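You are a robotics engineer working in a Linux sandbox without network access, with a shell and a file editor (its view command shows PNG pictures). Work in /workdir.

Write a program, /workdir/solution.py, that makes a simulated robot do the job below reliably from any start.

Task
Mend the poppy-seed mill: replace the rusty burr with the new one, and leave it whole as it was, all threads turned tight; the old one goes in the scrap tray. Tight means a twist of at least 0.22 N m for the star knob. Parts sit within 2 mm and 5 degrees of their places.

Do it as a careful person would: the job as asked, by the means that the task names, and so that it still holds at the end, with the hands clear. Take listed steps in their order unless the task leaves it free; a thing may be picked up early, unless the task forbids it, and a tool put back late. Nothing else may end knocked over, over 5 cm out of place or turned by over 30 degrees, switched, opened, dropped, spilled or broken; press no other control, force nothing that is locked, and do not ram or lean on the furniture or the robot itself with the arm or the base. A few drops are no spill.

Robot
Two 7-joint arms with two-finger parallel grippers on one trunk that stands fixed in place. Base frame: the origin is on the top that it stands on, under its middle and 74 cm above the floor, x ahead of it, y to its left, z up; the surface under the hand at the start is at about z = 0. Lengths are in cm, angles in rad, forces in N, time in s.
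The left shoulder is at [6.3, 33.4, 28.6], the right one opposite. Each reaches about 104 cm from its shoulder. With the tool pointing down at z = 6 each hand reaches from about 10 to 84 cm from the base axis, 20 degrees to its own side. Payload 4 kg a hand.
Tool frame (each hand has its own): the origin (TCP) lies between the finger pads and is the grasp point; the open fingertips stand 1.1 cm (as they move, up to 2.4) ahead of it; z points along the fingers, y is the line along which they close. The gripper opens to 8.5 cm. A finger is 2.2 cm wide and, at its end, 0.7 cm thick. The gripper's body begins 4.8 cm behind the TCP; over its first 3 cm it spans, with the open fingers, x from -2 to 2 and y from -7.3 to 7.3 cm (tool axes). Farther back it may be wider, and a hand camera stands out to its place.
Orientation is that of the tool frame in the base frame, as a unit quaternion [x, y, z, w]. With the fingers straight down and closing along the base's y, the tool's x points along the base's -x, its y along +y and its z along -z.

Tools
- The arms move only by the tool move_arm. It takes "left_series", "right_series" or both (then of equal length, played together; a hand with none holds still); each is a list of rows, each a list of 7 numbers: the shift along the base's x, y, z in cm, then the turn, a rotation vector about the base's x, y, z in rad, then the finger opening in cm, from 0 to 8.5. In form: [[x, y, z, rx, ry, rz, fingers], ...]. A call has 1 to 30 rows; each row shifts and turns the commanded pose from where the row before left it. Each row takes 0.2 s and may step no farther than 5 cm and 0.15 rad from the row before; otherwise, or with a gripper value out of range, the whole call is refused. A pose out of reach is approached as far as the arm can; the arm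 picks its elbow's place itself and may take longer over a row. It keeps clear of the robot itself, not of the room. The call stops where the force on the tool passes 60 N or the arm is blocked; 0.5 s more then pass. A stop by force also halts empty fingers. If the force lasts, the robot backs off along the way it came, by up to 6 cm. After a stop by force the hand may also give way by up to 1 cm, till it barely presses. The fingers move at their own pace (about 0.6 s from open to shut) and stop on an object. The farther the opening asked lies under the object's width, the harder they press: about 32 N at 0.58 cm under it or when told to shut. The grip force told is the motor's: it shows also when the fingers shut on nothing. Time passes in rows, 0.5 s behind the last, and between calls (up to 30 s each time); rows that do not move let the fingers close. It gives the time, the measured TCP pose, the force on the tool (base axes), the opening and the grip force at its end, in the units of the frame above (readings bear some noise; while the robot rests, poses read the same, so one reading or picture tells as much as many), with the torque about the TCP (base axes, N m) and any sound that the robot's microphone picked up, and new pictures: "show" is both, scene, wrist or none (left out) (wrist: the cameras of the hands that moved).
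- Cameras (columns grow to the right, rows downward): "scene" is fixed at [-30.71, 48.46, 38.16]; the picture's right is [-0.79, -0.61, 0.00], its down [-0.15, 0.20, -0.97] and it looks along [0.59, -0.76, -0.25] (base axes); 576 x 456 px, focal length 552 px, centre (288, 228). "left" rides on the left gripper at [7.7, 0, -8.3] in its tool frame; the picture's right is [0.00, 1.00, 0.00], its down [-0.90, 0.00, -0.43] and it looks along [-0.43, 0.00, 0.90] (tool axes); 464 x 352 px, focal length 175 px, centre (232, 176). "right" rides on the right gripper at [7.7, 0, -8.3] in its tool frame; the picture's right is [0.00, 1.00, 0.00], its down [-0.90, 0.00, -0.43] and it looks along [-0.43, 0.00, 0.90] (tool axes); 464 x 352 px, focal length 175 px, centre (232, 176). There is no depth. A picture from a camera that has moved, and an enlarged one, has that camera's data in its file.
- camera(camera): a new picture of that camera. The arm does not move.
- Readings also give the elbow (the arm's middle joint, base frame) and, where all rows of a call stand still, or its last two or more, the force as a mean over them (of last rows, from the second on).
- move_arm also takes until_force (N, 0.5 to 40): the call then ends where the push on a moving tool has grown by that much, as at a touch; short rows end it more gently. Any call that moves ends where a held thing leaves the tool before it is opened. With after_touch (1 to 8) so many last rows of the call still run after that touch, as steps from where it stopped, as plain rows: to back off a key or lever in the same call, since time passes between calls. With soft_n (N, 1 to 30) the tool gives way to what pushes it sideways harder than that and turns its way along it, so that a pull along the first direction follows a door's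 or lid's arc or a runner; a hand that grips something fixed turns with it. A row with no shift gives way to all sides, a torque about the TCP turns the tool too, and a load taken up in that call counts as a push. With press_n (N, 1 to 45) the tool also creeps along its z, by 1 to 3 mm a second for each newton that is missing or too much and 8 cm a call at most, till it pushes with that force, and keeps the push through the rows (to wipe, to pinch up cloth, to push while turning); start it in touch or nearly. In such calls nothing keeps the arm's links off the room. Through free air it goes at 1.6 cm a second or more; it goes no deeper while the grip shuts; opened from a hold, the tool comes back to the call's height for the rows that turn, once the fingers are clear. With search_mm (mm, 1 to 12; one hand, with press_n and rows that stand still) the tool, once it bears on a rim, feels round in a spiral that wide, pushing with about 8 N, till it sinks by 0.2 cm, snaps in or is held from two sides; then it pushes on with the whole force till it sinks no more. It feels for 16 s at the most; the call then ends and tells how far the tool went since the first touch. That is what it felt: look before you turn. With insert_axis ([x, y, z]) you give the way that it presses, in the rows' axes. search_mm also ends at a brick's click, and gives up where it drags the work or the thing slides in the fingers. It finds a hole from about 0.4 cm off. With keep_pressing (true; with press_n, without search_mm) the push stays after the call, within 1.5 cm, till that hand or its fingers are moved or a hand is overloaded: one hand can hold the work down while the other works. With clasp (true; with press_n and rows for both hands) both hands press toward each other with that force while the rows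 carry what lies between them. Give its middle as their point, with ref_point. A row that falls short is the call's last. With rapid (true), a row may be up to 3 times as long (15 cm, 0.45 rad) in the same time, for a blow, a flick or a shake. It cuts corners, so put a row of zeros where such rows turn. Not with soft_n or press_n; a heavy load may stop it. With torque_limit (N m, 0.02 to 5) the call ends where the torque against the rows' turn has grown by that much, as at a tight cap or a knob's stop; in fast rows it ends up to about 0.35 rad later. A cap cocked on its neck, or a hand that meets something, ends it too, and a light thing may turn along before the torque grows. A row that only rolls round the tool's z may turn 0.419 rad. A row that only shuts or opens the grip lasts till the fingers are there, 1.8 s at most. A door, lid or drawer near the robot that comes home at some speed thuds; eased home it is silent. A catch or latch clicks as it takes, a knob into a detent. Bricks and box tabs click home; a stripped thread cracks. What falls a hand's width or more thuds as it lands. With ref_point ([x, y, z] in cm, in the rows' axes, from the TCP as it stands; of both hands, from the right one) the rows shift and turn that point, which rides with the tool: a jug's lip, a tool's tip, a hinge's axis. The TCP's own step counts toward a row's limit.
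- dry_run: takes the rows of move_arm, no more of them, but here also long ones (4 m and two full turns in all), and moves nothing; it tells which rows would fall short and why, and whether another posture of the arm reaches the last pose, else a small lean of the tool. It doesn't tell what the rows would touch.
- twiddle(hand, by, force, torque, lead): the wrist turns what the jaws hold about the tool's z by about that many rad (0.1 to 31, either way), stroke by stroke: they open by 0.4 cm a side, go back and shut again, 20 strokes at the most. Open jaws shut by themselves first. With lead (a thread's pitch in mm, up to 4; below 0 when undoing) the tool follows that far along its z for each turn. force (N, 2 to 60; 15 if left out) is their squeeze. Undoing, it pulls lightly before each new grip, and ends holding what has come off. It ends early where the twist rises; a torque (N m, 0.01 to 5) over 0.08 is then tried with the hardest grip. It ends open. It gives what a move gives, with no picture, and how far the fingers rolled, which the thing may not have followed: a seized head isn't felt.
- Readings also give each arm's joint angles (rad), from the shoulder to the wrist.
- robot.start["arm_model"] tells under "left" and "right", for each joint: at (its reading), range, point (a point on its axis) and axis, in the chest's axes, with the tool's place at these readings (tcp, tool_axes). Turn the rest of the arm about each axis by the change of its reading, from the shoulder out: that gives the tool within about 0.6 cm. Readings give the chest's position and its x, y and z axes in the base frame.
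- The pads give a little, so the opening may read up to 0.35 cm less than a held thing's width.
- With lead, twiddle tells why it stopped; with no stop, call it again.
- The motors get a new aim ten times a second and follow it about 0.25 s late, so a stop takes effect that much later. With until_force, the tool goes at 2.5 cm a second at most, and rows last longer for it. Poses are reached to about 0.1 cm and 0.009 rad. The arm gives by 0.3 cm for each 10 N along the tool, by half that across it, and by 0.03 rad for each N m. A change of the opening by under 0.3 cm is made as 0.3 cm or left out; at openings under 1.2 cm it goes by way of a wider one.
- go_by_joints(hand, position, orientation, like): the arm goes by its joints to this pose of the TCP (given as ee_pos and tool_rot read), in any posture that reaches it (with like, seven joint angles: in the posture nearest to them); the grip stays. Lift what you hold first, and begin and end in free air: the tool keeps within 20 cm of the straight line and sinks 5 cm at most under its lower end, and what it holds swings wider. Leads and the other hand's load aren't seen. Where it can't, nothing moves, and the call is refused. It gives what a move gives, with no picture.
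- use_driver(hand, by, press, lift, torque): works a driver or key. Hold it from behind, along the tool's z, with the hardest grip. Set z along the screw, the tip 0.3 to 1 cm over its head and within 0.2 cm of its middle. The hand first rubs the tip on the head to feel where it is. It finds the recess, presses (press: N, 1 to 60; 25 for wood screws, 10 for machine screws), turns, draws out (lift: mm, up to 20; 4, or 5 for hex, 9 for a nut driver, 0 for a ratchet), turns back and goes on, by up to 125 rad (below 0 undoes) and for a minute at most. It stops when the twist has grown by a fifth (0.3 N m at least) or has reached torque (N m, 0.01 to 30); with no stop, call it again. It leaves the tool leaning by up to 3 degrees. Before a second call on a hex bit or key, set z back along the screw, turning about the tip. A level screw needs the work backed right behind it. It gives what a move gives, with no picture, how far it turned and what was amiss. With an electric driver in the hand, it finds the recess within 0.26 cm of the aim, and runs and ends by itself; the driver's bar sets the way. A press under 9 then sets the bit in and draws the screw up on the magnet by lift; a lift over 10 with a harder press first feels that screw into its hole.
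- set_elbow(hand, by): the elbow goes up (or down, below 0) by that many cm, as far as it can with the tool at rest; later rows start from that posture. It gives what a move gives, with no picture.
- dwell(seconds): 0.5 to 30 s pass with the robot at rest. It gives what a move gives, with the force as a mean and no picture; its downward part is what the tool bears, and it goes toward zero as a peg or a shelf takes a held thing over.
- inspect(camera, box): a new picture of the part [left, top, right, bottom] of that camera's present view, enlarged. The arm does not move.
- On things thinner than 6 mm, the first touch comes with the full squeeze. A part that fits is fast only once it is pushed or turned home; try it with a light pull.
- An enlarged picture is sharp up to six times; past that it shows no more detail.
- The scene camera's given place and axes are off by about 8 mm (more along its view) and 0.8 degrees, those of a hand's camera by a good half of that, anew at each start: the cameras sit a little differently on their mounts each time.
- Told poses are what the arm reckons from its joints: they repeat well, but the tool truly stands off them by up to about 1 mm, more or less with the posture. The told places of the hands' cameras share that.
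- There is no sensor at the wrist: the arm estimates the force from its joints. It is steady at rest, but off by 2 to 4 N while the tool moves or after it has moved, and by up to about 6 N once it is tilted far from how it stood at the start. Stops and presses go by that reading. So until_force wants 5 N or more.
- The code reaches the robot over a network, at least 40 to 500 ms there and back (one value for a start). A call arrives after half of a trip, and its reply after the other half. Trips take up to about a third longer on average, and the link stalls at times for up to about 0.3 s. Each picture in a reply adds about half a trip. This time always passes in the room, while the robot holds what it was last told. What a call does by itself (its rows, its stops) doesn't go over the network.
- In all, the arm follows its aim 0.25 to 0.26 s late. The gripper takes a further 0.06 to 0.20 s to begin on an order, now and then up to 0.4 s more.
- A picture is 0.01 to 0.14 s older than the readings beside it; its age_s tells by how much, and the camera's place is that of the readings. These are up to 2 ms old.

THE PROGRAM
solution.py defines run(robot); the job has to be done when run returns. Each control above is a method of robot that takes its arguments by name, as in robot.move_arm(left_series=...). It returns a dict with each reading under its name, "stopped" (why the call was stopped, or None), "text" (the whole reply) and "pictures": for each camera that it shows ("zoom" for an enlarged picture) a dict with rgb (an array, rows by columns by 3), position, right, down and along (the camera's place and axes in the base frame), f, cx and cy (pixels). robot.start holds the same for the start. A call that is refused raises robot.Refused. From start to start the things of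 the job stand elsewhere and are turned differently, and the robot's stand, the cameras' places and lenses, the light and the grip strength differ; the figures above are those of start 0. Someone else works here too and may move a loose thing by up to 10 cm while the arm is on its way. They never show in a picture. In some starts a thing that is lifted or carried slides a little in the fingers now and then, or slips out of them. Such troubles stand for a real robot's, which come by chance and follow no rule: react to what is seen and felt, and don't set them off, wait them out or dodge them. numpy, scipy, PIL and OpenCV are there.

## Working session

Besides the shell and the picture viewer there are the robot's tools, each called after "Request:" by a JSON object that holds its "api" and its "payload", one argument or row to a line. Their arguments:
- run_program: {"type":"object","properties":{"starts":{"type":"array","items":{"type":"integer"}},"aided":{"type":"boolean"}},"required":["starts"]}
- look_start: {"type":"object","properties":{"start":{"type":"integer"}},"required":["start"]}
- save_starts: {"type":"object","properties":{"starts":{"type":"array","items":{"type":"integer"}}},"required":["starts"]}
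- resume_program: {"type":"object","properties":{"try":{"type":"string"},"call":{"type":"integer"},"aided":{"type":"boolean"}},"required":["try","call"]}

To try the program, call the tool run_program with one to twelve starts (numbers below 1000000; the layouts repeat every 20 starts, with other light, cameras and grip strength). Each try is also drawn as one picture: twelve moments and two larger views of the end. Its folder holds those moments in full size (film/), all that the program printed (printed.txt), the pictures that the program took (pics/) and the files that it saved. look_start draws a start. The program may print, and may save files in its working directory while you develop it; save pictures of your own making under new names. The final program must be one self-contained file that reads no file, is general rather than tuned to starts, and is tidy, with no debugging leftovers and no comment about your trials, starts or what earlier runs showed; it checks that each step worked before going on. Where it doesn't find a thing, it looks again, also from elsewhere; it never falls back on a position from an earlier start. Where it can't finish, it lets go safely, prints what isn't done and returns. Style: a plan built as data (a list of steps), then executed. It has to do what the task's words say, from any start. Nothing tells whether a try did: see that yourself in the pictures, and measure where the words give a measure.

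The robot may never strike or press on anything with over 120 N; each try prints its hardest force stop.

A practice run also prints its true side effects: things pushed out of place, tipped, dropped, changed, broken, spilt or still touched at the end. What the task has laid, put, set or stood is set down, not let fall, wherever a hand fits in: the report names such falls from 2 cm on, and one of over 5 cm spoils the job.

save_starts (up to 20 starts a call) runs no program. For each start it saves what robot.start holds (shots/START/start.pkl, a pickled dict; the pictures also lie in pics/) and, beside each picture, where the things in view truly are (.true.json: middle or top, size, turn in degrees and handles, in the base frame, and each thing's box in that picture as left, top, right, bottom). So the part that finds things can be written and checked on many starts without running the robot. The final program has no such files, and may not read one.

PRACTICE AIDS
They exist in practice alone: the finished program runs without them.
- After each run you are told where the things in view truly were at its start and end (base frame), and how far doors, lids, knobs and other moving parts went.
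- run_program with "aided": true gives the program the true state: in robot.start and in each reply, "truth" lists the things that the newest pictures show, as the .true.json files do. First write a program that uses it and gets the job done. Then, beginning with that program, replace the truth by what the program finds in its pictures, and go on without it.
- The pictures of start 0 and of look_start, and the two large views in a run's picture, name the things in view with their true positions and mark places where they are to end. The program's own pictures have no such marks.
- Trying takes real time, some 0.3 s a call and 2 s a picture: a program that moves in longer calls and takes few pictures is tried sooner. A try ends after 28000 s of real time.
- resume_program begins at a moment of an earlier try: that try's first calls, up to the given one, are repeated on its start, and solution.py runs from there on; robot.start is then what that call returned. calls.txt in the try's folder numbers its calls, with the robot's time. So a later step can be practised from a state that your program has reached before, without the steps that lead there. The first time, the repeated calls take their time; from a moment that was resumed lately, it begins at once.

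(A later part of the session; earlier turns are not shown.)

```bash
cd /workdir; cat my/src/56_eye.py my/src/58_crew.py
```

```text
# ---------------------------------------------------------------- looking for the things

FAIR, SURE = 0.3, 0.55  # merits of a fit
# How far a thing may be from where it is expected: along, then about, the base's axes.
STANDING = np.array([1.0, 1.0, 0.02, 0.002, 0.002, 0.3])
LYING = np.array([1.0, 1.0, 0.3, 0.15, 0.15, 0.3])
THREADED = np.array([0.1, 0.1, 0.4, 0.002, 0.002, 0.3])
GRIPPED = np.array([0.2, 0.2, 0.5, 0.012, 0.012, 0.1])
ASKEW_CAMERA = np.array([0, 0, 0.5, 0.01, 0.01, 0])


@dataclass
class Sighting:
    merit: float = 0.0
    frame: Frame = None
    carrier: object = None
    view: View = None


def turned(frame, period):
    """A frame turned about the vertical in steps of 10 degrees, through all that looks different."""
    return [frame.moved(0, angle * UP) for angle in np.arange(0, period - 0.01, np.pi / 18)] or [frame]


def toppled(thing, place, floor):
    """The frames in which a thing may lie toppled with its middle over a place."""
    frames = []
    for tilt, spin in thing.rests:
        for heading in np.radians(np.arange(0, 360 if tilt < 180 else 1, 15)):
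            frame = Frame.at((0, 0, 0), heading, *np.radians([tilt, spin]))
            middle, lowest = frame.outer(thing.shape.middle * UP), frame.outer(thing.shape.skin)[:, 2].min()
            frames.append(frame.moved((*(place - middle)[:2], floor - lowest)))
    return frames


class Eye:
    """A hand's camera, and what is made out in its pictures."""

    MAX_ZOOM = 6

    def __init__(self, arm, bench):
        self.arm, self.bench = arm, bench
        self.mount, self.calibrated, self.table_colour = np.zeros(6), False, None
        self.first_picture = arm.robot.start["pictures"][arm.name]
        self.lens = View(self.first_picture, self.mount, None, [])
        self.offset = arm.tool.inverse().times(self.lens.told)

    def view(self, picture, subjects):
        blockers = [(hand_shape(self.arm.width), self.arm.tool), *self.bench.solids(but=subjects)]
        return View(picture, self.mount, self.table_colour, blockers)

    def overview(self):
        """A whole picture. The first one, taken over the table, tells the table's colour."""
        picture = self.arm.robot.camera(camera=self.arm.name)["pictures"][self.arm.name]
        if self.table_colour is None:
            view = self.view(picture, ())
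            pixels = view.pixels(level_shifts(18, 1) + (26, 0, 0))
            self.table_colour = np.median(view.sample(view.smooth, pixels[view.covers(pixels)][None])[0], 0)
            self.bench.carve(self.view(self.first_picture, ()))
        view = self.view(picture, ())
        self.bench.carve(view)
        return view

    def close_up(self, thing, middle, margin):
        """An enlarged picture of a thing, with a margin of so many cm round it."""
        self.lens.camera = self.arm.tool.times(self.offset)
        corners = middle + (thing.shape.reach * 0.9 + margin) * np.vstack([self.lens.camera.axes.T, -self.lens.camera.axes.T])
        pixels = np.clip(self.lens.pixels(corners), 0, self.lens.size)
        half = self.lens.size / 2 * np.clip((np.ptp(pixels, axis=0) / self.lens.size).max(), 1 / self.MAX_ZOOM, 0.95)
        centre = np.clip((pixels.min(0) + pixels.max(0)) / 2, half, self.lens.size - half)
        reply = self.arm.robot.inspect(camera=self.arm.name, box=[int(v) for v in (*(centre - half), *(centre + half))])
        return self.view(reply["pictures"]["zoom"], self.bench.with_riders(thing))

    def sight(self, view, thing, guesses, shifts, leeway, carrier=None):
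        leeway = leeway + (0 if self.calibrated else ASKEW_CAMERA)
        frame, merit = recognise(view, self.bench.body(thing), guesses, shifts, leeway)
        return Sighting(merit, frame, carrier, view)

    def close_up_at(self, thing, frame, margin):
        return self.close_up(thing, frame.outer(thing.shape.middle), margin)

    def sight_loose(self, thing):
        """Looks for a thing on the table just where it was."""
        frame = self.bench.frame(thing)
        return self.sight(self.close_up_at(thing, frame, 1.5), thing, [frame], level_shifts(1.2, 0.12),
                          STANDING if frame.tilt < TOPPLED else LYING)

    def sight_threaded(self, part):
        """Looks for a part on the spindle."""
        seat = Frame.at(self.bench.frame(MILL).outer(part.seat * UP))
        guesses = [self.bench.frame(part)] if part is HOPPER and self.bench.carrier(part) is MILL and self.calibrated \
            else turned(seat, part.shape.period)
        sighting = self.sight(self.close_up_at(part, guesses[0], 1.0 if len(guesses) < 10 else 3.0), part, guesses,
                              np.arange(0, 0.9, 0.2)[:, None] * UP, THREADED, MILL)
        height = sighting.frame.place[2] - part.seat
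        sighting.frame = Frame.at(seat.place + UP * height * (height > 0.3), sighting.frame.heading)
        return sighting

    def sight_held(self, part):
        """Looks for a part between the fingers."""
        frame = self.bench.frame(part)
        guesses = turned(frame, part.shape.period) if part is KNOB and frame.tilt < TOPPLED else [frame]
        return self.sight(self.close_up_at(part, frame, 1.0), part, guesses, np.arange(-1, 0.35, 0.1)[:, None] * UP,
                          GRIPPED if frame.tilt < TOPPLED else LYING * 0.5, self.arm)

    def scan(self, thing):
        """Looks for a thing in all of the present view."""
        best = self.sight_threaded(thing) if self.fits_on_spindle(thing) else Sighting()
        for place in likely_places(self.overview(), thing, 4, self.bench.whereabouts(thing)):
            if best.merit < SURE and not self.taken_by_other(thing, place):
                best = max(best, self.sight_near(thing, place), key=attrgetter("merit"))
        return best

    def fits_on_spindle(self, thing):
        """Whether the parts that it rests on, and no others, are on the mill."""
        if not isinstance(thing, Part) or not self.bench.knows(MILL):
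            return False
        below = [part.seat for part in self.bench.with_riders(MILL)[1:] if part is not thing]
        return sorted(below) == [part.seat for part in (OLD_BURR, HOPPER, COLLAR) if part.seat < thing.seat]

    def taken_by_other(self, thing, place):
        return any(isinstance(other, Part) and self.bench.carrier(other) is None
                   and np.hypot(*(self.bench.frame(other).place - place)[:2]) < 0.7 * other.patch[2]
                   for other in self.bench.others([thing]))

    def sight_near(self, thing, place):
        """Looks for a thing, standing or toppled, round a place where its colour showed."""
        _, height, radius = thing.patch
        reach = 0.8 + 0.4 * radius
        view = self.close_up(thing, place + height * UP, reach + 1)
        shifts = level_shifts(reach, reach / 12)
        heading = (self.bench.whereabouts(thing) or ORIGIN).heading - thing.shape.period / 2
        sightings = [Sighting()]
        for floor in (0.0, TRAY_FLOOR, BOARD_TOP, DISH_FLOOR) if thing.rests else (0.0,):
            spot = place + floor * (view.camera.place - place - height * UP) / (view.camera.place[2] - height)
            if floor == self.bench.floor(spot) or not thing.rests:
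                guesses = turned(Frame.at(spot, heading), thing.shape.period)
                sightings.append(self.sight(view, thing, guesses, shifts, STANDING))
                if thing.rests and sightings[-1].merit < SURE:
                    sightings.append(self.sight(view, thing, toppled(thing, spot, floor), shifts, LYING))
                    sightings[-1].merit *= 0.85
        return max(sightings, key=attrgetter("merit"))

    def see(self, thing):
        """Measures anew where a thing is. Raises Trouble where it doesn't show."""
        carrier = self.bench.carrier(thing)
        sighting = (self.sight_held if carrier is self.arm else self.sight_threaded if carrier else self.sight_loose)(thing)
        if carrier is None and sighting.merit < SURE:
            sighting = max(sighting, self.scan(thing), key=attrgetter("merit"))
        if sighting.merit < FAIR:
            if carrier is not self.arm:
                self.bench.lose(thing)
            raise Trouble(f"the {thing.name} doesn't show where it should")
        self.bench.put(thing, sighting.frame, sighting.carrier)
        return sighting

    def calibrate(self, sightings):
        """Finds how the camera sits on its mount from several sightings of the mill."""
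        if len(sightings) < 2:
            raise Trouble("there are too few views of the mill")
        mount, quality = calibrate([s.view for s in sightings], self.bench.body(MILL), [s.frame for s in sightings])
        if quality < FAIR:
            raise Trouble("the views of the mill don't agree")
        self.mount, self.calibrated = mount, True


# ---------------------------------------------------------------- getting the hands about

HEADINGS = np.radians(np.arange(0, 360, 15))
HIGH = 40.0  # a height from which an arm may go by its joints


class NoWay(Trouble):
    """No arm gets to a place."""


class Crew:
    """Both arms: which of them is at work, and how it gets to where it is needed."""

    EASY = 2.0  # the cost of a route that needs no bettering

    def __init__(self, robot, bench):
        self.bench = bench
        self.arms = [Arm(robot, "left"), Arm(robot, "right")]
        self.arm, self.resting = self.arms[0], set()
        self.free_height = 0.0

    def other(self, arm):
        return self.arms[arm is self.arms[0]]

    def free_stop(self, poses, extra_cost=0.0):
        return Stop(np.array(poses)[:, None], finger_balls(Arm.OPEN), self.bench.posts(), extra_cost=extra_cost)

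    def room(self, arms_in_the_way=()):
        balls = [rod_balls(start, end, radius, int(np.linalg.norm(np.subtract(start, end))) + 2)
                 for start, end, radius in MAST_RODS]
        balls += [rod_balls(arm.shoulder, arm.chain.points[0], 5.5, 15) for arm in self.arms]
        balls += [arm.chain.balls(arm.joints[None], finger_balls(arm.width))[0] for arm in arms_in_the_way]
        return Room(self.bench.heights(), np.concatenate(balls))

    def awkwardness(self):
        """For each cell of the table, how much speaks against working there."""
        reaches = [np.linalg.norm(CELLS - arm.shoulder[:2], axis=-1) for arm in self.arms]
        return (0.25 * np.maximum(13 - self.room().distance[:, :, 14], 0)
                + sum(0.1 * np.maximum(30 - reach, 0) + 0.03 * np.maximum(reach - 58, 0) for reach in reaches))

    def route(self, arm, planner, stops):
        """The best route from the arm's present posture or, with an empty hand, from an easier one."""
        routes = [planner.best([Route(0.0, arm.joints, arm.pose)], stops)]
        if not arm.holds and (routes[0] is None or routes[0].cost > self.EASY * len(stops)):
            postures = zip(*arm.chain.easy_postures(arm.shoulder + 42 * flat(-0.35 * arm.side) + HIGH * UP))
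            routes.append(planner.best([Route(1.0, *posture, posture) for posture in postures], stops))
        return min(filter(None, routes), key=attrgetter("cost"), default=None)

    def go(self, arm, stops):
        """Brings an arm to the first of the stops, in a way that suits the later ones."""
        route = self.route(arm, Planner(arm.chain, self.room([self.other(arm)])), stops)
        if route is None:
            raise NoWay(f"the {arm.name} hand finds no way")
        self.resting.discard(arm)
        self.free_height = 0.0
        way = route.way
        if route.fresh_start:
            arm.move_to(at_height(arm.pose, max(HIGH, arm.pose[2])) * (1, 1, 1, 1, 0))
            arm.go_by_joints(*route.fresh_start)
            way = way + [0, 0, 0, 2 * np.pi * np.round((arm.pose[3] - route.fresh_start[1][3]) / (2 * np.pi)), 0]
        if not arm.follow(way):
            raise Trouble(f"the {arm.name} hand was stopped: {arm.stopped}")
        self.free_height = way[-1, 2] if arm is self.arm else 0.0

    def back_out(self, **options):
        """Raises the hand at work to the height from which it came down; tells whether it got there."""
        by = self.free_height - self.arm.pose[2]
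        return by < 0.1 or self.arm.rise(by, **options)

    def choose(self, plans):
        """Sets to work the arm that does best with any of the plans (lists of stops), and returns that plan."""
        offers = []
        for arm in sorted(self.arms, key=lambda arm: arm is not self.arm):
            planner = Planner(arm.chain, self.room(self.resting - {arm}))
            for stops in plans:
                if route := self.route(arm, planner, stops):
                    offers.append((route.cost / len(stops) + 0.5 * (arm in self.resting), arm, stops))
            if self.other(arm) in self.resting and offers and min(offers, key=itemgetter(0))[0] < self.EASY:
                break
        if not offers:
            raise NoWay("neither hand finds a way")
        _, self.arm, stops = min(offers, key=itemgetter(0))
        self.rest(self.other(self.arm))
        return stops

    def rest(self, arm):
        if arm not in self.resting:
            self.go(arm, [self.free_stop(pose_at((32, 45 * arm.side, 40), HEADINGS[[0, 2, -2]]))])
            self.resting.add(arm)
```

```bash
cd /workdir; cat my/src/60_job.py
```

```text
# ---------------------------------------------------------------- taking hold of a part
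# A grip is the frame of a part in the tool frame.

LEAN_RANGE = np.radians([-28, 57])  # beyond these the hand's body would meet the table
HOVER = 7.0                         # how far over the table a part is carried to or from it
OVER_SPINDLE = SPINDLE_TOP + 3.0    # and the height of its underside on the way to or from the spindle


def grip_width(part, frame):
    return (part.waist if frame.tilt < TOPPLED else part.belt)[1]


def grip_poses(part, frame, threaded):
    """The ways to take a part as it lies: poses that give the same grip, and what is against that grip."""
    if frame.tilt < TOPPLED:
        height, width, below = part.waist
        lowest = frame.outer(height * UP) - UP * (below if threaded else min(below, height - 0.1))
        if part is HOPPER:
            ways = [([frame.heading + turn], 0.0, 0.0) for turn in (0, np.pi)]
        else:
            ways = [(HEADINGS, part.lean, 0.0)] + [(HEADINGS, 0.0, 1.0)] * (part.lean > 0 and not threaded)
        return [(pose_at(lowest, headings, lean, (-1.1 * (lean > 0), 0, tip_ahead(width))), cost)
                for headings, lean, cost in ways]
    height, width = part.belt
    ahead = np.arctan2(*frame.axes[1::-1, 2]) + (HEADINGS if frame.tilt > np.pi - TOPPLED else np.zeros(1))
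    ways = [(ahead, LEAN_RANGE[0], 0.0), (ahead, 0.0, 1.5), (ahead + np.pi, 0.5, 2.0), (ahead + np.pi, 0.0, 4.0)]
    ways += [(ahead + np.pi, LEAN_RANGE[1], 0.5)] * (part is not HOPPER)
    return [(pose_at(frame.outer(height * UP), headings, lean, (0, 0, tip_ahead(width) - 0.6)), cost)
            for headings, lean, cost in ways]


def upright_lean(grip):
    """The lean of the hand at which a part stands upright, or as nearly so as can be."""
    return np.clip(np.arctan2(grip.axes[0, 2], -grip.axes[2, 2]), *LEAN_RANGE)


def resting_poses(part, grip, places, headings):
    """The poses in which a part stands on these places."""
    lean = upright_lean(grip)
    middle = grip.outer(part.shape.middle * UP)
    depth = ((middle - grip.outer(part.shape.skin)) @ (np.sin(lean), 0, -np.cos(lean))).max()
    return pose_at(places + depth * UP, headings, lean, middle)


# ---------------------------------------------------------------- the job

TIGHT = 0.4  # N m, with a good margin over what is asked
DOWN = [0, 0, -1]


class Job:
    """The steps of the job. Each looks first where things are, so that it can be begun again after a mishap."""

    ATTEMPTS = 6
    CALIBRATION_LOOKS = ((-2.0, 0.0, 27), (0.0, 0.0, 25), (2.0, 0.0, 27), (0.7, 0.72, 25))  # heading, lean, height

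    def __init__(self, robot):
        self.mishaps = (Trouble, robot.Refused)
        self.bench = Bench()
        self.crew = Crew(robot, self.bench)
        self.eyes = {arm: Eye(arm, self.bench) for arm in self.crew.arms}
        self.crank_heading = 0.0  # on the mill's board

    @property
    def arm(self):
        return self.crew.arm

    @property
    def eye(self):
        return self.eyes[self.arm]

    def carry_out(self, step):
        """Tries a step till it is done; tells whether it is."""
        for _ in range(self.ATTEMPTS):
            try:
                step.action(self, *step.things)
                return True
            except self.mishaps as mishap:
                print(f"{step.words}: {mishap}")
                self.free_hand()
        return False

    def free_hand(self):
        """Leaves the hand at work empty and in free air, with what it held set down."""
        load = self.bench.with_riders(self.arm)[1:]
        with suppress(*self.mishaps):
            if self.arm.holds and load and self.bench.knows(MILL) and self.crew.back_out(pace=0.5, until_force=10):
                self.set_down(load[0], self.over_table)
        with suppress(*self.mishaps):
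            if self.arm.holds:
                self.crew.free_height = max(self.crew.free_height, self.arm.pose[2])
                self.arm.rise(-self.arm.pose[2], pace=0.4, until_force=6)
        for part in self.bench.with_riders(self.arm)[1:]:
            self.bench.lose(part)
        with suppress(*self.mishaps):
            if self.arm.opening == 0:
                self.arm.set_fingers(min(max(self.arm.width, 4.0) + 1.6, Arm.OPEN))
                self.arm.dwell(2.0)
            self.crew.back_out(pace=1.0)

    # -- looking

    def look_down_on(self, place):
        self.arm.opening = Arm.OPEN
        poses = [pose_at(place * (1, 1, 0) + height * UP, HEADINGS[::2], 0.35, self.eye.offset.place) for height in (38, 48)]
        stops = self.crew.choose([[self.crew.free_stop(np.concatenate(poses), np.repeat([0, 1.0], len(poses[0])))]])
        self.crew.go(self.arm, stops)

    def viewpoints(self, thing):
        """Yields cameras to search with: those that are over the table, then one hand's at place after place."""
        last = self.bench.whereabouts(thing)
        if last is None:
            yield from (eye for arm, eye in self.eyes.items() if arm not in self.crew.resting)
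        near = [] if last is None else [last.place + 13 * flat(k * 2 * np.pi / 3) * (k > 0) for k in range(4)]
        for place in near + [np.array([x, y, 0]) for y in (0, -22, 22, -44, 44) for x in (18, 42)]:
            with suppress(NoWay):
                self.look_down_on(place)
                yield self.eye

    def locate(self, thing):
        """Searches for a thing whose place isn't known; the longer it takes, the less clear a sighting will do."""
        if self.bench.carrier(thing) is MILL:
            thing = MILL
        if self.bench.knows(thing):
            return
        best = Sighting()
        for looks, eye in enumerate(self.viewpoints(thing)):
            best = max(best, eye.scan(thing), key=attrgetter("merit"))
            if best.merit > max(SURE - 0.08 * looks, FAIR):
                self.bench.put(thing, best.frame, best.carrier)
                return
        raise Trouble(f"the {thing.name} can't be found")

    def calibrate(self):
        """Looks at the mill from all sides to learn how the camera of the hand at work sits on its mount."""
        sightings, swing = [], np.linspace(-0.9, 0.9, 7)
        self.arm.opening = Arm.OPEN
        for turn, lean, height in self.CALIBRATION_LOOKS:
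            place = self.bench.frame(MILL).place
            headings = np.arctan2(*(place - self.arm.shoulder)[1::-1]) + turn + swing
            with suppress(NoWay):
                self.crew.go(self.arm, [self.crew.free_stop(pose_at(place + height * UP, headings, lean), abs(swing))])
                self.eye.overview()
                sightings.append(self.eye.see(MILL))
        self.eye.calibrate(sightings)
        self.eye.see(MILL)

    # -- where a part can be brought

    def loaded_stop(self, part, grip, poses, among=(), extra_cost=0.0):
        tips = finger_balls(part.waist[1]) + part.balls(grip)
        return Stop(np.stack(poses, 1), tips, self.bench.posts([part]), self.bench.posts([part, *among]), extra_cost)

    def over_table(self, part, grip):
        spots, costs = self.bench.free_spots(part, self.crew.awkwardness())
        headings = HEADINGS[::2]
        poses = resting_poses(part, grip, np.repeat(spots, len(headings), 0), np.tile(headings, len(spots)))
        return self.loaded_stop(part, grip, [raised(poses, HOVER), poses], extra_cost=np.repeat(costs, len(headings)))

    def over_tray(self, part, grip):
        poses = resting_poses(part, grip, self.bench.frame(TRAY).outer(TRAY_FLOOR * UP), HEADINGS)
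        return self.loaded_stop(part, grip, [raised(poses, HOVER), poses])

    def over_spindle(self, part, grip):
        if abs(upright_lean(grip) - part.lean) > 0.25:
            raise NoWay(f"the {part.name} can't go on the spindle in this grip")
        headings = self.threading_heading(part, grip, HEADINGS)
        turns = {NEW_BURR: (0, -0.35, 0.85), KNOB: (0, -3.0)}.get(part, (0,))
        poses = [self.spindle_pose(grip, part.seat, headings + turn) for turn in turns]
        return self.loaded_stop(part, grip, [self.spindle_pose(grip, OVER_SPINDLE, headings), *poses],
                                among=self.bench.with_riders(MILL))

    def threading_heading(self, part, grip, any_headings):
        """The hopper goes back with its crank where it was; for the other parts any heading will do."""
        if part is not HOPPER:
            return any_headings
        crank = tool_frame(np.array([0, 0, 0, 0, upright_lean(grip)])).times(grip).heading
        return np.full(np.shape(any_headings), self.bench.frame(MILL).heading + self.crank_heading - crank)

    def spindle_pose(self, grip, height, heading):
        return pose_at(self.bench.frame(MILL).outer(height * UP), heading, upright_lean(grip), grip.place)

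    # -- handling a part

    def reach_for(self, part, destination=None):
        """Brings open fingers round a part, in a way that lets the hand go on to a destination."""
        self.locate(MILL)
        self.locate(part)
        stops = self.crew.choose(list(self.plans_for(part, destination)))
        if not self.eye.calibrated:
            self.calibrate()
        self.arm.opening = min(grip_width(part, self.bench.frame(part)) + 2.1, Arm.OPEN)
        self.crew.go(self.arm, stops)
        threaded = self.bench.carrier(part) is MILL
        if threaded:
            self.eye.see(MILL)
        pose = self.aim_at(part, within=2.5)
        if not (self.arm.move_to(at_height(pose, self.arm.pose[2])) and self.arm.move_to(pose, pace=0.5, until_force=12)):
            raise Trouble(f"the fingers meet something on the way down to the {part.name}")
        self.arm.settle_at(pose if threaded else self.aim_at(part, within=0.8))

    def plans_for(self, part, destination):
        frame, threaded = self.bench.frame(part), self.bench.carrier(part) is MILL
        lift = OVER_SPINDLE - frame.place[2] if threaded else HOVER
        work_posts = self.bench.posts(self.bench.with_riders(MILL) if threaded else [part])
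        tips = finger_balls(grip_width(part, frame) + 1.5)
        for poses, cost in grip_poses(part, frame, threaded):
            stops = [Stop(np.stack([raised(poses, lift), poses, raised(poses, lift)], 1), tips, self.bench.posts(),
                          work_posts, cost)]
            with suppress(NoWay):
                yield stops + [destination(part, tool_frame(poses[0]).inverse().times(frame))] if destination else stops

    def aim_at(self, part, within):
        """Looks at a part, and gives the pose for taking it that is most like the hand's present one."""
        self.eye.see(part)
        ways = grip_poses(part, self.bench.frame(part), self.bench.carrier(part) is MILL)
        offsets = np.concatenate([poses for poses, _ in ways]) - self.arm.pose
        offsets[:, 3] = wrap(offsets[:, 3])
        offset = offsets[np.abs(offsets[:, 3:]).sum(1).argmin()]
        if np.hypot(*offset[:2]) > within or np.abs(offset[3:]).sum() > 0.35:
            raise Trouble(f"the {part.name} has moved")
        return self.arm.pose + offset

    def take(self, part, destination):
        self.reach_for(part, destination)
        frame, screwed = self.bench.frame(part), part is KNOB and self.bench.carrier(part) is MILL
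        grip = self.arm.tool.inverse().times(frame)
        if screwed:
            self.unscrew()
        else:
            self.arm.set_fingers(0)
        if not self.arm.holds or abs(self.arm.width - grip_width(part, frame)) > 0.6:
            raise Trouble(f"the fingers didn't shut on the {part.name}")
        self.bench.put(part, self.arm.tool.times(grip), self.arm)
        if not self.crew.back_out(pace=0.5, until_force=15):
            raise Trouble(f"the {part.name} doesn't lift off")

    def unscrew(self):
        effort = dict(force=20)
        for _ in range(8):
            self.arm.twiddle(by=-31, lead=-THREAD_PITCH, **effort)
            if "come off" in (self.arm.stopped or ""):
                return
            if self.arm.stopped:
                effort = dict(force=45, torque=2 * TIGHT)
        raise Trouble("the star knob doesn't come off")

    def bring(self, part, destination, landmark=None):
        """Carries a part to a destination, following the landmark that it depends on if that has moved."""
        for _ in range(3):
            self.crew.go(self.arm, [destination(part, self.bench.own_frame(part))])
            expected = landmark and self.bench.frame(landmark).place
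            self.eye.see(part)
            if not landmark or np.hypot(*(self.eye.see(landmark).frame.place - expected)[:2]) < 2.0:
                return
        raise Trouble(f"the {landmark.name} keeps moving")

    def set_down(self, part, destination, landmark=None):
        self.bring(part, destination, landmark)
        place = self.bench.frame(part).outer(part.shape.middle * UP) if landmark is None else self.bench.frame(landmark).place
        place = np.array([*place[:2], self.bench.floor(place)])
        pose = resting_poses(part, self.bench.own_frame(part), place, self.arm.pose[3])
        self.arm.move_to(at_height(pose, self.arm.pose[2]))
        self.arm.move_to(raised(pose, 1.5), pace=0.5, until_force=8)
        if self.arm.move_to(raised(pose, -0.8), pace=0.15, until_force=6) or self.arm.tool.place[2] > pose[2] + 1.5:
            raise Trouble(f"the {part.name} doesn't touch down where it should")
        self.let_go(part, None)

    def let_go(self, part, carrier):
        """Opens the fingers, draws the hand back and looks how the part has been left."""
        self.bench.put(part, self.bench.frame(part), carrier)
        self.arm.set_fingers(min(self.arm.width + 1.5, Arm.OPEN))
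        self.crew.back_out(pace=1.5)
        if carrier:
            self.eye.see(carrier)
        self.eye.see(part)

    # -- putting a part on the spindle

    def underside(self, part):
        return self.bench.frame(part).place[2]

    def lower(self, part, height, pace, force):
        """Lowers a part's underside to a height; tells whether it got there without a touch."""
        gap = self.underside(part) - height
        return gap < 0.05 or self.arm.rise(-gap, pace=pace, until_force=force)

    def centre_over_spindle(self, part):
        for gap in (1.5, 0.5):
            grip = self.bench.own_frame(part)
            heading = self.threading_heading(part, grip, self.arm.pose[3])
            self.arm.settle_at(self.spindle_pose(grip, SPINDLE_TOP - part.mouth + gap, heading), grip.place)
            if gap > 1:
                self.eye.see(part)

    def slide_on(self, part):
        entry = SPINDLE_TOP - part.mouth
        if not self.lower(part, entry - 1.2, pace=0.15, force=6):
            self.arm.play(np.array([self.arm.pose] * 3), press_n=8, search_mm=3, insert_axis=DOWN)
            if self.underside(part) > entry - 0.4:
                raise Trouble(f"the {part.name} doesn't go over the spindle")
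        self.lower(part, part.seat + 1.2, pace=0.4, force=10)
        self.touch_seat(part)

    def touch_seat(self, part):
        """Lowers a part till it bears; gives the hand's height there."""
        if self.lower(part, part.seat - 0.8, pace=0.1, force=6):
            raise Trouble(f"nothing bears the {part.name} where it should sit")
        return self.arm.tool.place[2]

    def turn(self, part, by, **options):
        """Turns a part about its own axis."""
        grip, (*_, heading, lean) = self.bench.own_frame(part), self.arm.pose
        headings = heading + by * np.linspace(0, 1, 2 + int(abs(by) / 0.13))[1:]
        self.arm.follow(pose_at(self.arm.aim.outer(grip.place), headings, lean, grip.place), **options)

    def feel_for_hexagon(self, part):
        """Turns the burr, from a place where it rests on the hexagon, till it drops over it."""
        def rest_after(turn):
            self.arm.rise(0.8, pace=0.4)
            self.turn(part, turn)
            return self.touch_seat(part)

        first, way = self.arm.tool.place[2], 1
        level = rest_after(-0.32)
        if level < first - 0.18:
            level, way = rest_after(0.32), -1
        for _ in range(19):
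            self.turn(part, 0.06 * way, turn_pace=0.03, press_n=6, insert_axis=DOWN)
            if self.arm.tool.place[2] < level - 0.2:
                self.turn(part, 0.05 * way, turn_pace=0.03, press_n=6, insert_axis=DOWN)
                return
            level = (level + self.arm.tool.place[2]) / 2
        raise Trouble(f"the {part.name} doesn't drop over the hexagon")

    def start_thread(self, part):
        """Turns the knob on under a light push, and tries with a light pull that it has caught."""
        if self.lower(part, SPINDLE_TOP - 0.8, pace=0.1, force=5):
            raise Trouble(f"the {part.name} misses the spindle")
        for _ in range(3):
            self.turn(part, -1.0, press_n=6)
        before = self.arm.tool.place[2]
        self.arm.rise(0.5, pace=0.1)
        caught = self.arm.tool.place[2] < before + 0.15
        self.arm.rise(-0.3, pace=0.1)
        if not caught:
            raise Trouble(f"the {part.name} hasn't caught the thread")

    # -- the steps

    def survey(self):
        for arm in sorted(self.crew.arms, key=lambda arm: abs(arm.pose[1])):
            swing = np.linspace(-0.6, 0.6, 5)
            poses = pose_at((24, 21 * arm.side, 38), swing - arm.side * np.pi / 2, 0.26)
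            self.crew.go(arm, [self.crew.free_stop(poses, 2 * abs(swing))])
        for eye in self.eyes.values():
            eye.overview()
        for thing in (MILL, TRAY, NEW_BURR):
            self.locate(thing)
        self.look_down_on(self.bench.frame(MILL).place)
        for thing in (MILL, HOPPER, KNOB):
            self.eye.see(thing)
        self.crank_heading = self.bench.own_frame(HOPPER).heading

    def set_aside(self, part):
        self.locate(MILL)
        self.locate(part)
        if not self.bench.stands_free(part):
            self.shift(part)

    def shift(self, part):
        self.take(part, self.over_table)
        self.set_down(part, self.over_table)
        if not self.bench.stands_free(part):
            raise Trouble(f"the {part.name} doesn't stand on the table")

    def deliver(self, part, destination):
        """Takes a part for a destination, by way of a handier place if no hand can do both."""
        try:
            self.take(part, destination)
        except NoWay:
            self.shift(part)
            self.take(part, destination)

    def scrap(self, part):
        self.locate(TRAY)
        self.deliver(part, self.over_tray)
        self.set_down(part, self.over_tray, TRAY)
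        if not self.bench.in_tray(part):
            raise Trouble(f"the {part.name} doesn't lie in the tray")

    def put_on(self, part):
        self.set_aside(part)
        self.deliver(part, self.over_spindle)
        self.bring(part, self.over_spindle, MILL)
        self.centre_over_spindle(part)
        if part is KNOB:
            self.start_thread(part)
        else:
            self.slide_on(part)
            if part is NEW_BURR:
                self.feel_for_hexagon(part)
            self.eye.see(part)
            if self.underside(part) > part.seat + 0.3:
                raise Trouble(f"the {part.name} doesn't go down to its seat")
        self.let_go(part, MILL)

    def tighten(self, part):
        self.locate(part)
        if self.bench.carrier(part) is not MILL:
            self.put_on(part)
        self.reach_for(part)
        for _ in range(8):
            self.arm.twiddle(by=31, lead=THREAD_PITCH, force=20, torque=TIGHT)
            if self.arm.stopped:
                break
        verdict = self.arm.stopped or "it keeps turning"
        self.let_go(part, MILL)
        if "torque asked for" not in verdict:
            raise Trouble(verdict)
        if self.underside(part) > part.seat + 0.3:
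            raise Trouble(f"the {part.name} binds before it is down")

    def check_scrap(self, part):
        self.locate(TRAY)
        self.look_down_on(self.bench.frame(TRAY).place)
        self.eye.see(TRAY)
        self.locate(part)
        self.eye.see(part)
        if not self.bench.in_tray(part):
            self.scrap(part)

    def stand_back(self):
        for arm in self.crew.arms:
            self.crew.rest(arm)


@dataclass(frozen=True)
class Step:
    words: str
    action: callable
    things: tuple = ()


PLAN = [
    Step("find the mill, the scrap tray and the new burr", Job.survey),
    Step("unscrew the star knob and set it aside", Job.set_aside, (KNOB,)),
    Step("set the brass collar aside", Job.set_aside, (COLLAR,)),
    Step("set the hopper aside", Job.set_aside, (HOPPER,)),
    Step("lay the rusty burr in the scrap tray", Job.scrap, (OLD_BURR,)),
    Step("seat the new burr", Job.put_on, (NEW_BURR,)),
    Step("put the hopper back", Job.put_on, (HOPPER,)),
    Step("put the brass collar back", Job.put_on, (COLLAR,)),
    Step("start the star knob on its thread", Job.put_on, (KNOB,)),
    Step("turn the star knob tight", Job.tighten, (KNOB,)),
    Step("check that the rusty burr lies in the tray", Job.check_scrap, (OLD_BURR,)),
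    Step("draw the hands clear", Job.stand_back),
]


def run(robot):
    job = Job(robot)
    for number, step in enumerate(PLAN):
        if not job.carry_out(step):
            job.carry_out(PLAN[-1])
            print("Not done: " + "; ".join(undone.words for undone in PLAN[number:-1] or [step]))
            return
    print("The mill is mended.")
```

```bash
cd /workdir; cat my/dev2.py; cat my/sv.py; cat my/st.py; cat my/build.sh; ls runs; ls runs/016_start110 | head -30
```

```text
# ================= dev wrapper
import pickle as _pk, builtins as _bi, time as _time, traceback as _tb
_LOG=open('log.txt','w'); _EV=[]; _S=[]; _R=[None]
def _log(*a): _bi.print(*a,file=_LOG,flush=True)
def print(*a): _log('>>>',*a); _EV.append(f"{_R[0].last['clock']:.0f}s "+' '.join(map(str,a)))
_TN={MILL:('poppy-seed mill base',17.8),NEW_BURR:('new burr',2.8),OLD_BURR:('rusty burr',2.8),HOPPER:('hopper with crank',9.6),COLLAR:('brass collar',1.2),KNOB:('star knob',2.5),TRAY:('scrap tray',2.2)}
_SN={t.shape:t.name for t in _TN}
class Logged:
    def __init__(s,r):
        s._r=r; s.start=r.start; s.Refused=r.Refused; s.truth={}; s.meta=[]; s.tag=''; s.n=0; s._t(r.start); s.last=r.start
    def _t(s,rep):
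        for t in rep.get('truth',[]) or []: s.truth[t['name']]=t
    def __getattr__(s,k):
        f=getattr(s._r,k)
        def g(**kw):
            try: rep=f(**kw)
            except s.Refused as e: _log('REFUSED',k,e); raise
            s._t(rep); s.n+=1
            if 'left_ee_pos' in rep: s.last=rep
            for name,p in rep.get('pictures',{}).items():
                p['index']=len(s.meta)
                s.meta.append(dict(tag=s.tag,n=s.n,cam=kw.get('camera'),truth={t['name']:t for t in rep.get('truth',[]) or []},known=dict(s.truth),c={a:b for a,b in p.items() if a!='rgb'},read={a:b for a,b in s.last.items() if a.startswith(('left','right'))}))
            if k not in('camera','inspect','dry_run'):
                h=kw.get('hand') or ('left' if 'left_series' in kw else 'right')
                o={a:(np.round(b,2).tolist() if a!='hand' and not isinstance(b,str) else b) for a,b in kw.items() if 'series' not in a and a not in('hand','orientation','like','insert_axis')}
                ex={a:b for a,b in rep.items() if not(a.startswith(('left','right','chest','stopped')) or a in('clock','text','truth','pictures'))}
                ps=pose_of(np.zeros(3),Rotation.from_quat(rep[h+'_tool_rot']).as_matrix())
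                _log(f"  #{s.n} {rep['clock']} {k[:4]} {h[0]} {o or ''} -> {rep[h+'_ee_pos']} h{np.degrees(ps[3]):.0f} l{np.degrees(ps[4]):.0f} F{rep[h+'_ft_force']} Tz{rep[h+'_ft_torque'][2]} w{rep[h+'_gripper_width']}/{rep[h+'_finger_force']:.0f} q{np.round(rep[h+'_joint angles'],1).tolist()} {(rep['stopped'] or '')[:110]} {ex or ''}")
            return rep
        return g
_view=Eye.view
def _v(self,picture,subjects):
    v=_view(self,picture,subjects); v.index=picture.get('index'); v.width=self.arm.width; return v
Eye.view=_v
_sight=Eye.sight
def _s(self,view,thing,guesses,shifts,leeway,carrier=None):
    t0=_time.process_time(); r=_sight(self,view,thing,guesses,shifts,leeway,carrier); name,ht=_TN[thing]
    t=_R[0].meta[view.index]['truth'].get(name); err=None; txt=''
    if t:
        y=np.radians(t['yaw']); c=np.array(t['centre'],float)
        if t.get('tilt',0)<15:
            err=r.frame.place-(c-[0,0,ht/2]-(2.62*flat(y) if thing is HOPPER else 0))
            txt=f"err {np.round(err,2).tolist()}"+(f" yaw {np.degrees(wrap(r.frame.heading-y,thing.shape.period)):.1f}" if thing.shape.period else '')
        else: txt=f"TRUE {t['centre']} tilt {t['tilt']} yaw {t['yaw']}"
    pl=lambda so:[(_SN.get(sh,'hand'),f.place,f.axes) for sh,f in so]
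    _S.append(dict(index=view.index,thing=thing.name,guesses=[(g.place,g.axes) for g in guesses],shifts=shifts,leeway=leeway,body=pl(self.bench.body(thing)),blockers=pl(view.blockers),width=view.width,mount=self.mount,colour=self.table_colour,cal=self.calibrated,
        carrier='hand' if carrier is self.arm else 'mill' if carrier else 'loose',merit=r.merit,frame=(r.frame.place,r.frame.axes),err=err,truth=t,step=_R[0].tag))
    _log(f"    S{len(_S)-1} p{view.index} {thing.name} {_S[-1]['carrier']} g{len(guesses)} merit {r.merit:.2f} at {np.round(r.frame.place,2).tolist()} tilt {np.degrees(r.frame.tilt):.1f} {txt} {_time.process_time()-t0:.1f}s")
    return r
Eye.sight=_s
_cal=Eye.calibrate
def _c(self,s): _cal(self,s); _log('CAL',self.arm.name,len(s),np.round(self.mount[:3],2),np.round(np.degrees(self.mount[3:]),2))
Eye.calibrate=_c
_route=Crew.route
def _r(self,arm,planner,stops):
    t0=_time.process_time(); r=_route(self,arm,planner,stops)
    _log('    route',arm.name[0],len(stops),r and (round(r.cost,2),np.round(r.way[-1],1).tolist(),'cruise',round(r.way[0,2]),bool(r.fresh_start)),f'{_time.process_time()-t0:.1f}s'); return r
Crew.route=_r
_co=Job.carry_out
def _carry(self,step):
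    _R[0].tag=step.words; _R[0].job=self; _log('=====',step.words); return _co(self,step)
Job.carry_out=_carry
_run=run
def run(robot):
    r=_R[0]=Logged(robot)
    try: _run(r)
    except Exception: print('CRASH',_tb.format_exc()[-900:])
    finally:
        _pk.dump(r.meta,open('meta.pkl','wb')); _pk.dump(_S,open('sights.pkl','wb')); np.save('tops.npy',r.job.bench.tops)
        _bi.print('\n'.join(e[:200] if 'CRASH' not in e else e for e in _EV[-14:]))
"""sight viewer/replayer: python3 my/sv.py out.png cols run:k ..."""
import sys,glob,pickle,os,functools
sys.path.insert(0,'/workdir/my'); from data import load,pic
_src=''.join(open(f).read() for f in sorted(glob.glob('/workdir/my/src/*.py')))
_fn='/tmp/all_%d.py'%os.getpid(); open(_fn,'w').write(_src); exec(compile(_src,_fn,'exec'))
from PIL import Image
TH={t.name:t for t in(MILL,TRAY,KNOB,COLLAR,HOPPER,OLD_BURR,NEW_BURR)}
@functools.cache
def rundata(r): return load(r),pickle.load(open(r+'/sights.pkl','rb'))
def rpath(r): return r if '/' in r else sorted(glob.glob(f'/workdir/runs/*_start{r}' if '_' not in r else f"/workdir/runs/{r.split('_')[0]}_start{r.split('_')[1]}"))[-1]
def solids(l,width): return [(hand_shape(width) if n=='hand' else TH[n].shape,Frame(p,a)) for n,p,a in l]
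def getsight(r,k):
    m,S=rundata(rpath(r)); s=S[k]; x=m[s['index']]
    v=View(pic(x),s['mount'],s['colour'],solids(s['blockers'],s['width']))
    return s,x,v,solids(s['body'],0)
def draw(view,so,col=(0,255,0),img=None,k=1):
    if img is None: img=np.clip(view.smooth,0,255).astype(np.uint8).copy()
    p,n=view.contour(so)
    for u in view.pixels(p): cv2.circle(img,tuple(np.round(u*16).astype(int).tolist()),14,col,-1,cv2.LINE_AA,4)
    return img
def grid(imgs,out,cols=4):
    h=max(i.shape[0] for i in imgs); w=max(i.shape[1] for i in imgs); rows=(len(imgs)+cols-1)//cols
    W=np.zeros((rows*h,cols*w,3),np.uint8)
    for k,i in enumerate(imgs): W[k//cols*h:k//cols*h+i.shape[0],k%cols*w:k%cols*w+i.shape[1]]=i
    Image.fromarray(W).save(out)
def label(img,t): cv2.putText(img,t,(4,16),0,0.5,(255,255,0),1,cv2.LINE_AA); return img
if __name__=='__main__':
    ims=[]
    for a in sys.argv[3:]:
        r,k=a.split(':'); s,x,v,body=getsight(r,int(k))
        ims.append(label(draw(v,placed(body,Frame(*s['frame']))),f"{a} {s['thing']} {s['merit']:.2f} {np.round(s['frame'][0],1)}"))
    grid(ims,sys.argv[1],int(sys.argv[2]))
import sys,pickle,glob,collections,numpy as np
A=collections.defaultdict(list)
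for r in sys.argv[1:]:
    for k,s in enumerate(pickle.load(open(r+'/sights.pkl','rb'))):
        if s['err'] is not None: A[(s['thing'],s['carrier'],s['cal'])].append((s['merit'],*s['err'],r[-3:],k))
for key in sorted(A):
    a=np.array([x[:4] for x in A[key]]); lat=np.hypot(a[:,1],a[:,2]); ok=lat<1.5
    if ok.any(): print(key,ok.sum(),'merit',np.percentile(a[ok,0],[0,10,50]).round(2),'lat',np.percentile(lat[ok],[50,90,100]).round(2),'z',np.percentile(a[ok,3],[0,50,100]).round(2),'low',[(x[4],x[5],round(x[0],2)) for x,o in zip(A[key],ok) if o and x[0]<.4][:4],'FALSE',sorted([(round(x[0],2),x[4],x[5]) for x,o in zip(A[key],ok) if not o])[-3:])
#!/bin/bash
# build.sh [extra files...] : sources + extras -> solution.py
cd /workdir; cat my/src/*.py "$@" > solution.py; cp solution.py /tmp/sol_check.py; cd /tmp && python3 -c "import sol_check" && echo built
002_start0
003_start0
004_start0
005_start0
006_start0
007_start0
008_start0
009_start0
010_start0
011_start0
011_start3
012_start0
012_start20
012_start21
012_start22
013_start1
013_start2
013_start4
013_start5
013_start6
013_start7
014_start0
015_start0
015_start6
016_start100
016_start101
016_start102
016_start103
016_start105
016_start110
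calls.txt
film
film.png
log.txt
meta.pkl
pics
printed.txt
sights.pkl
solution.py
tops.npy
```

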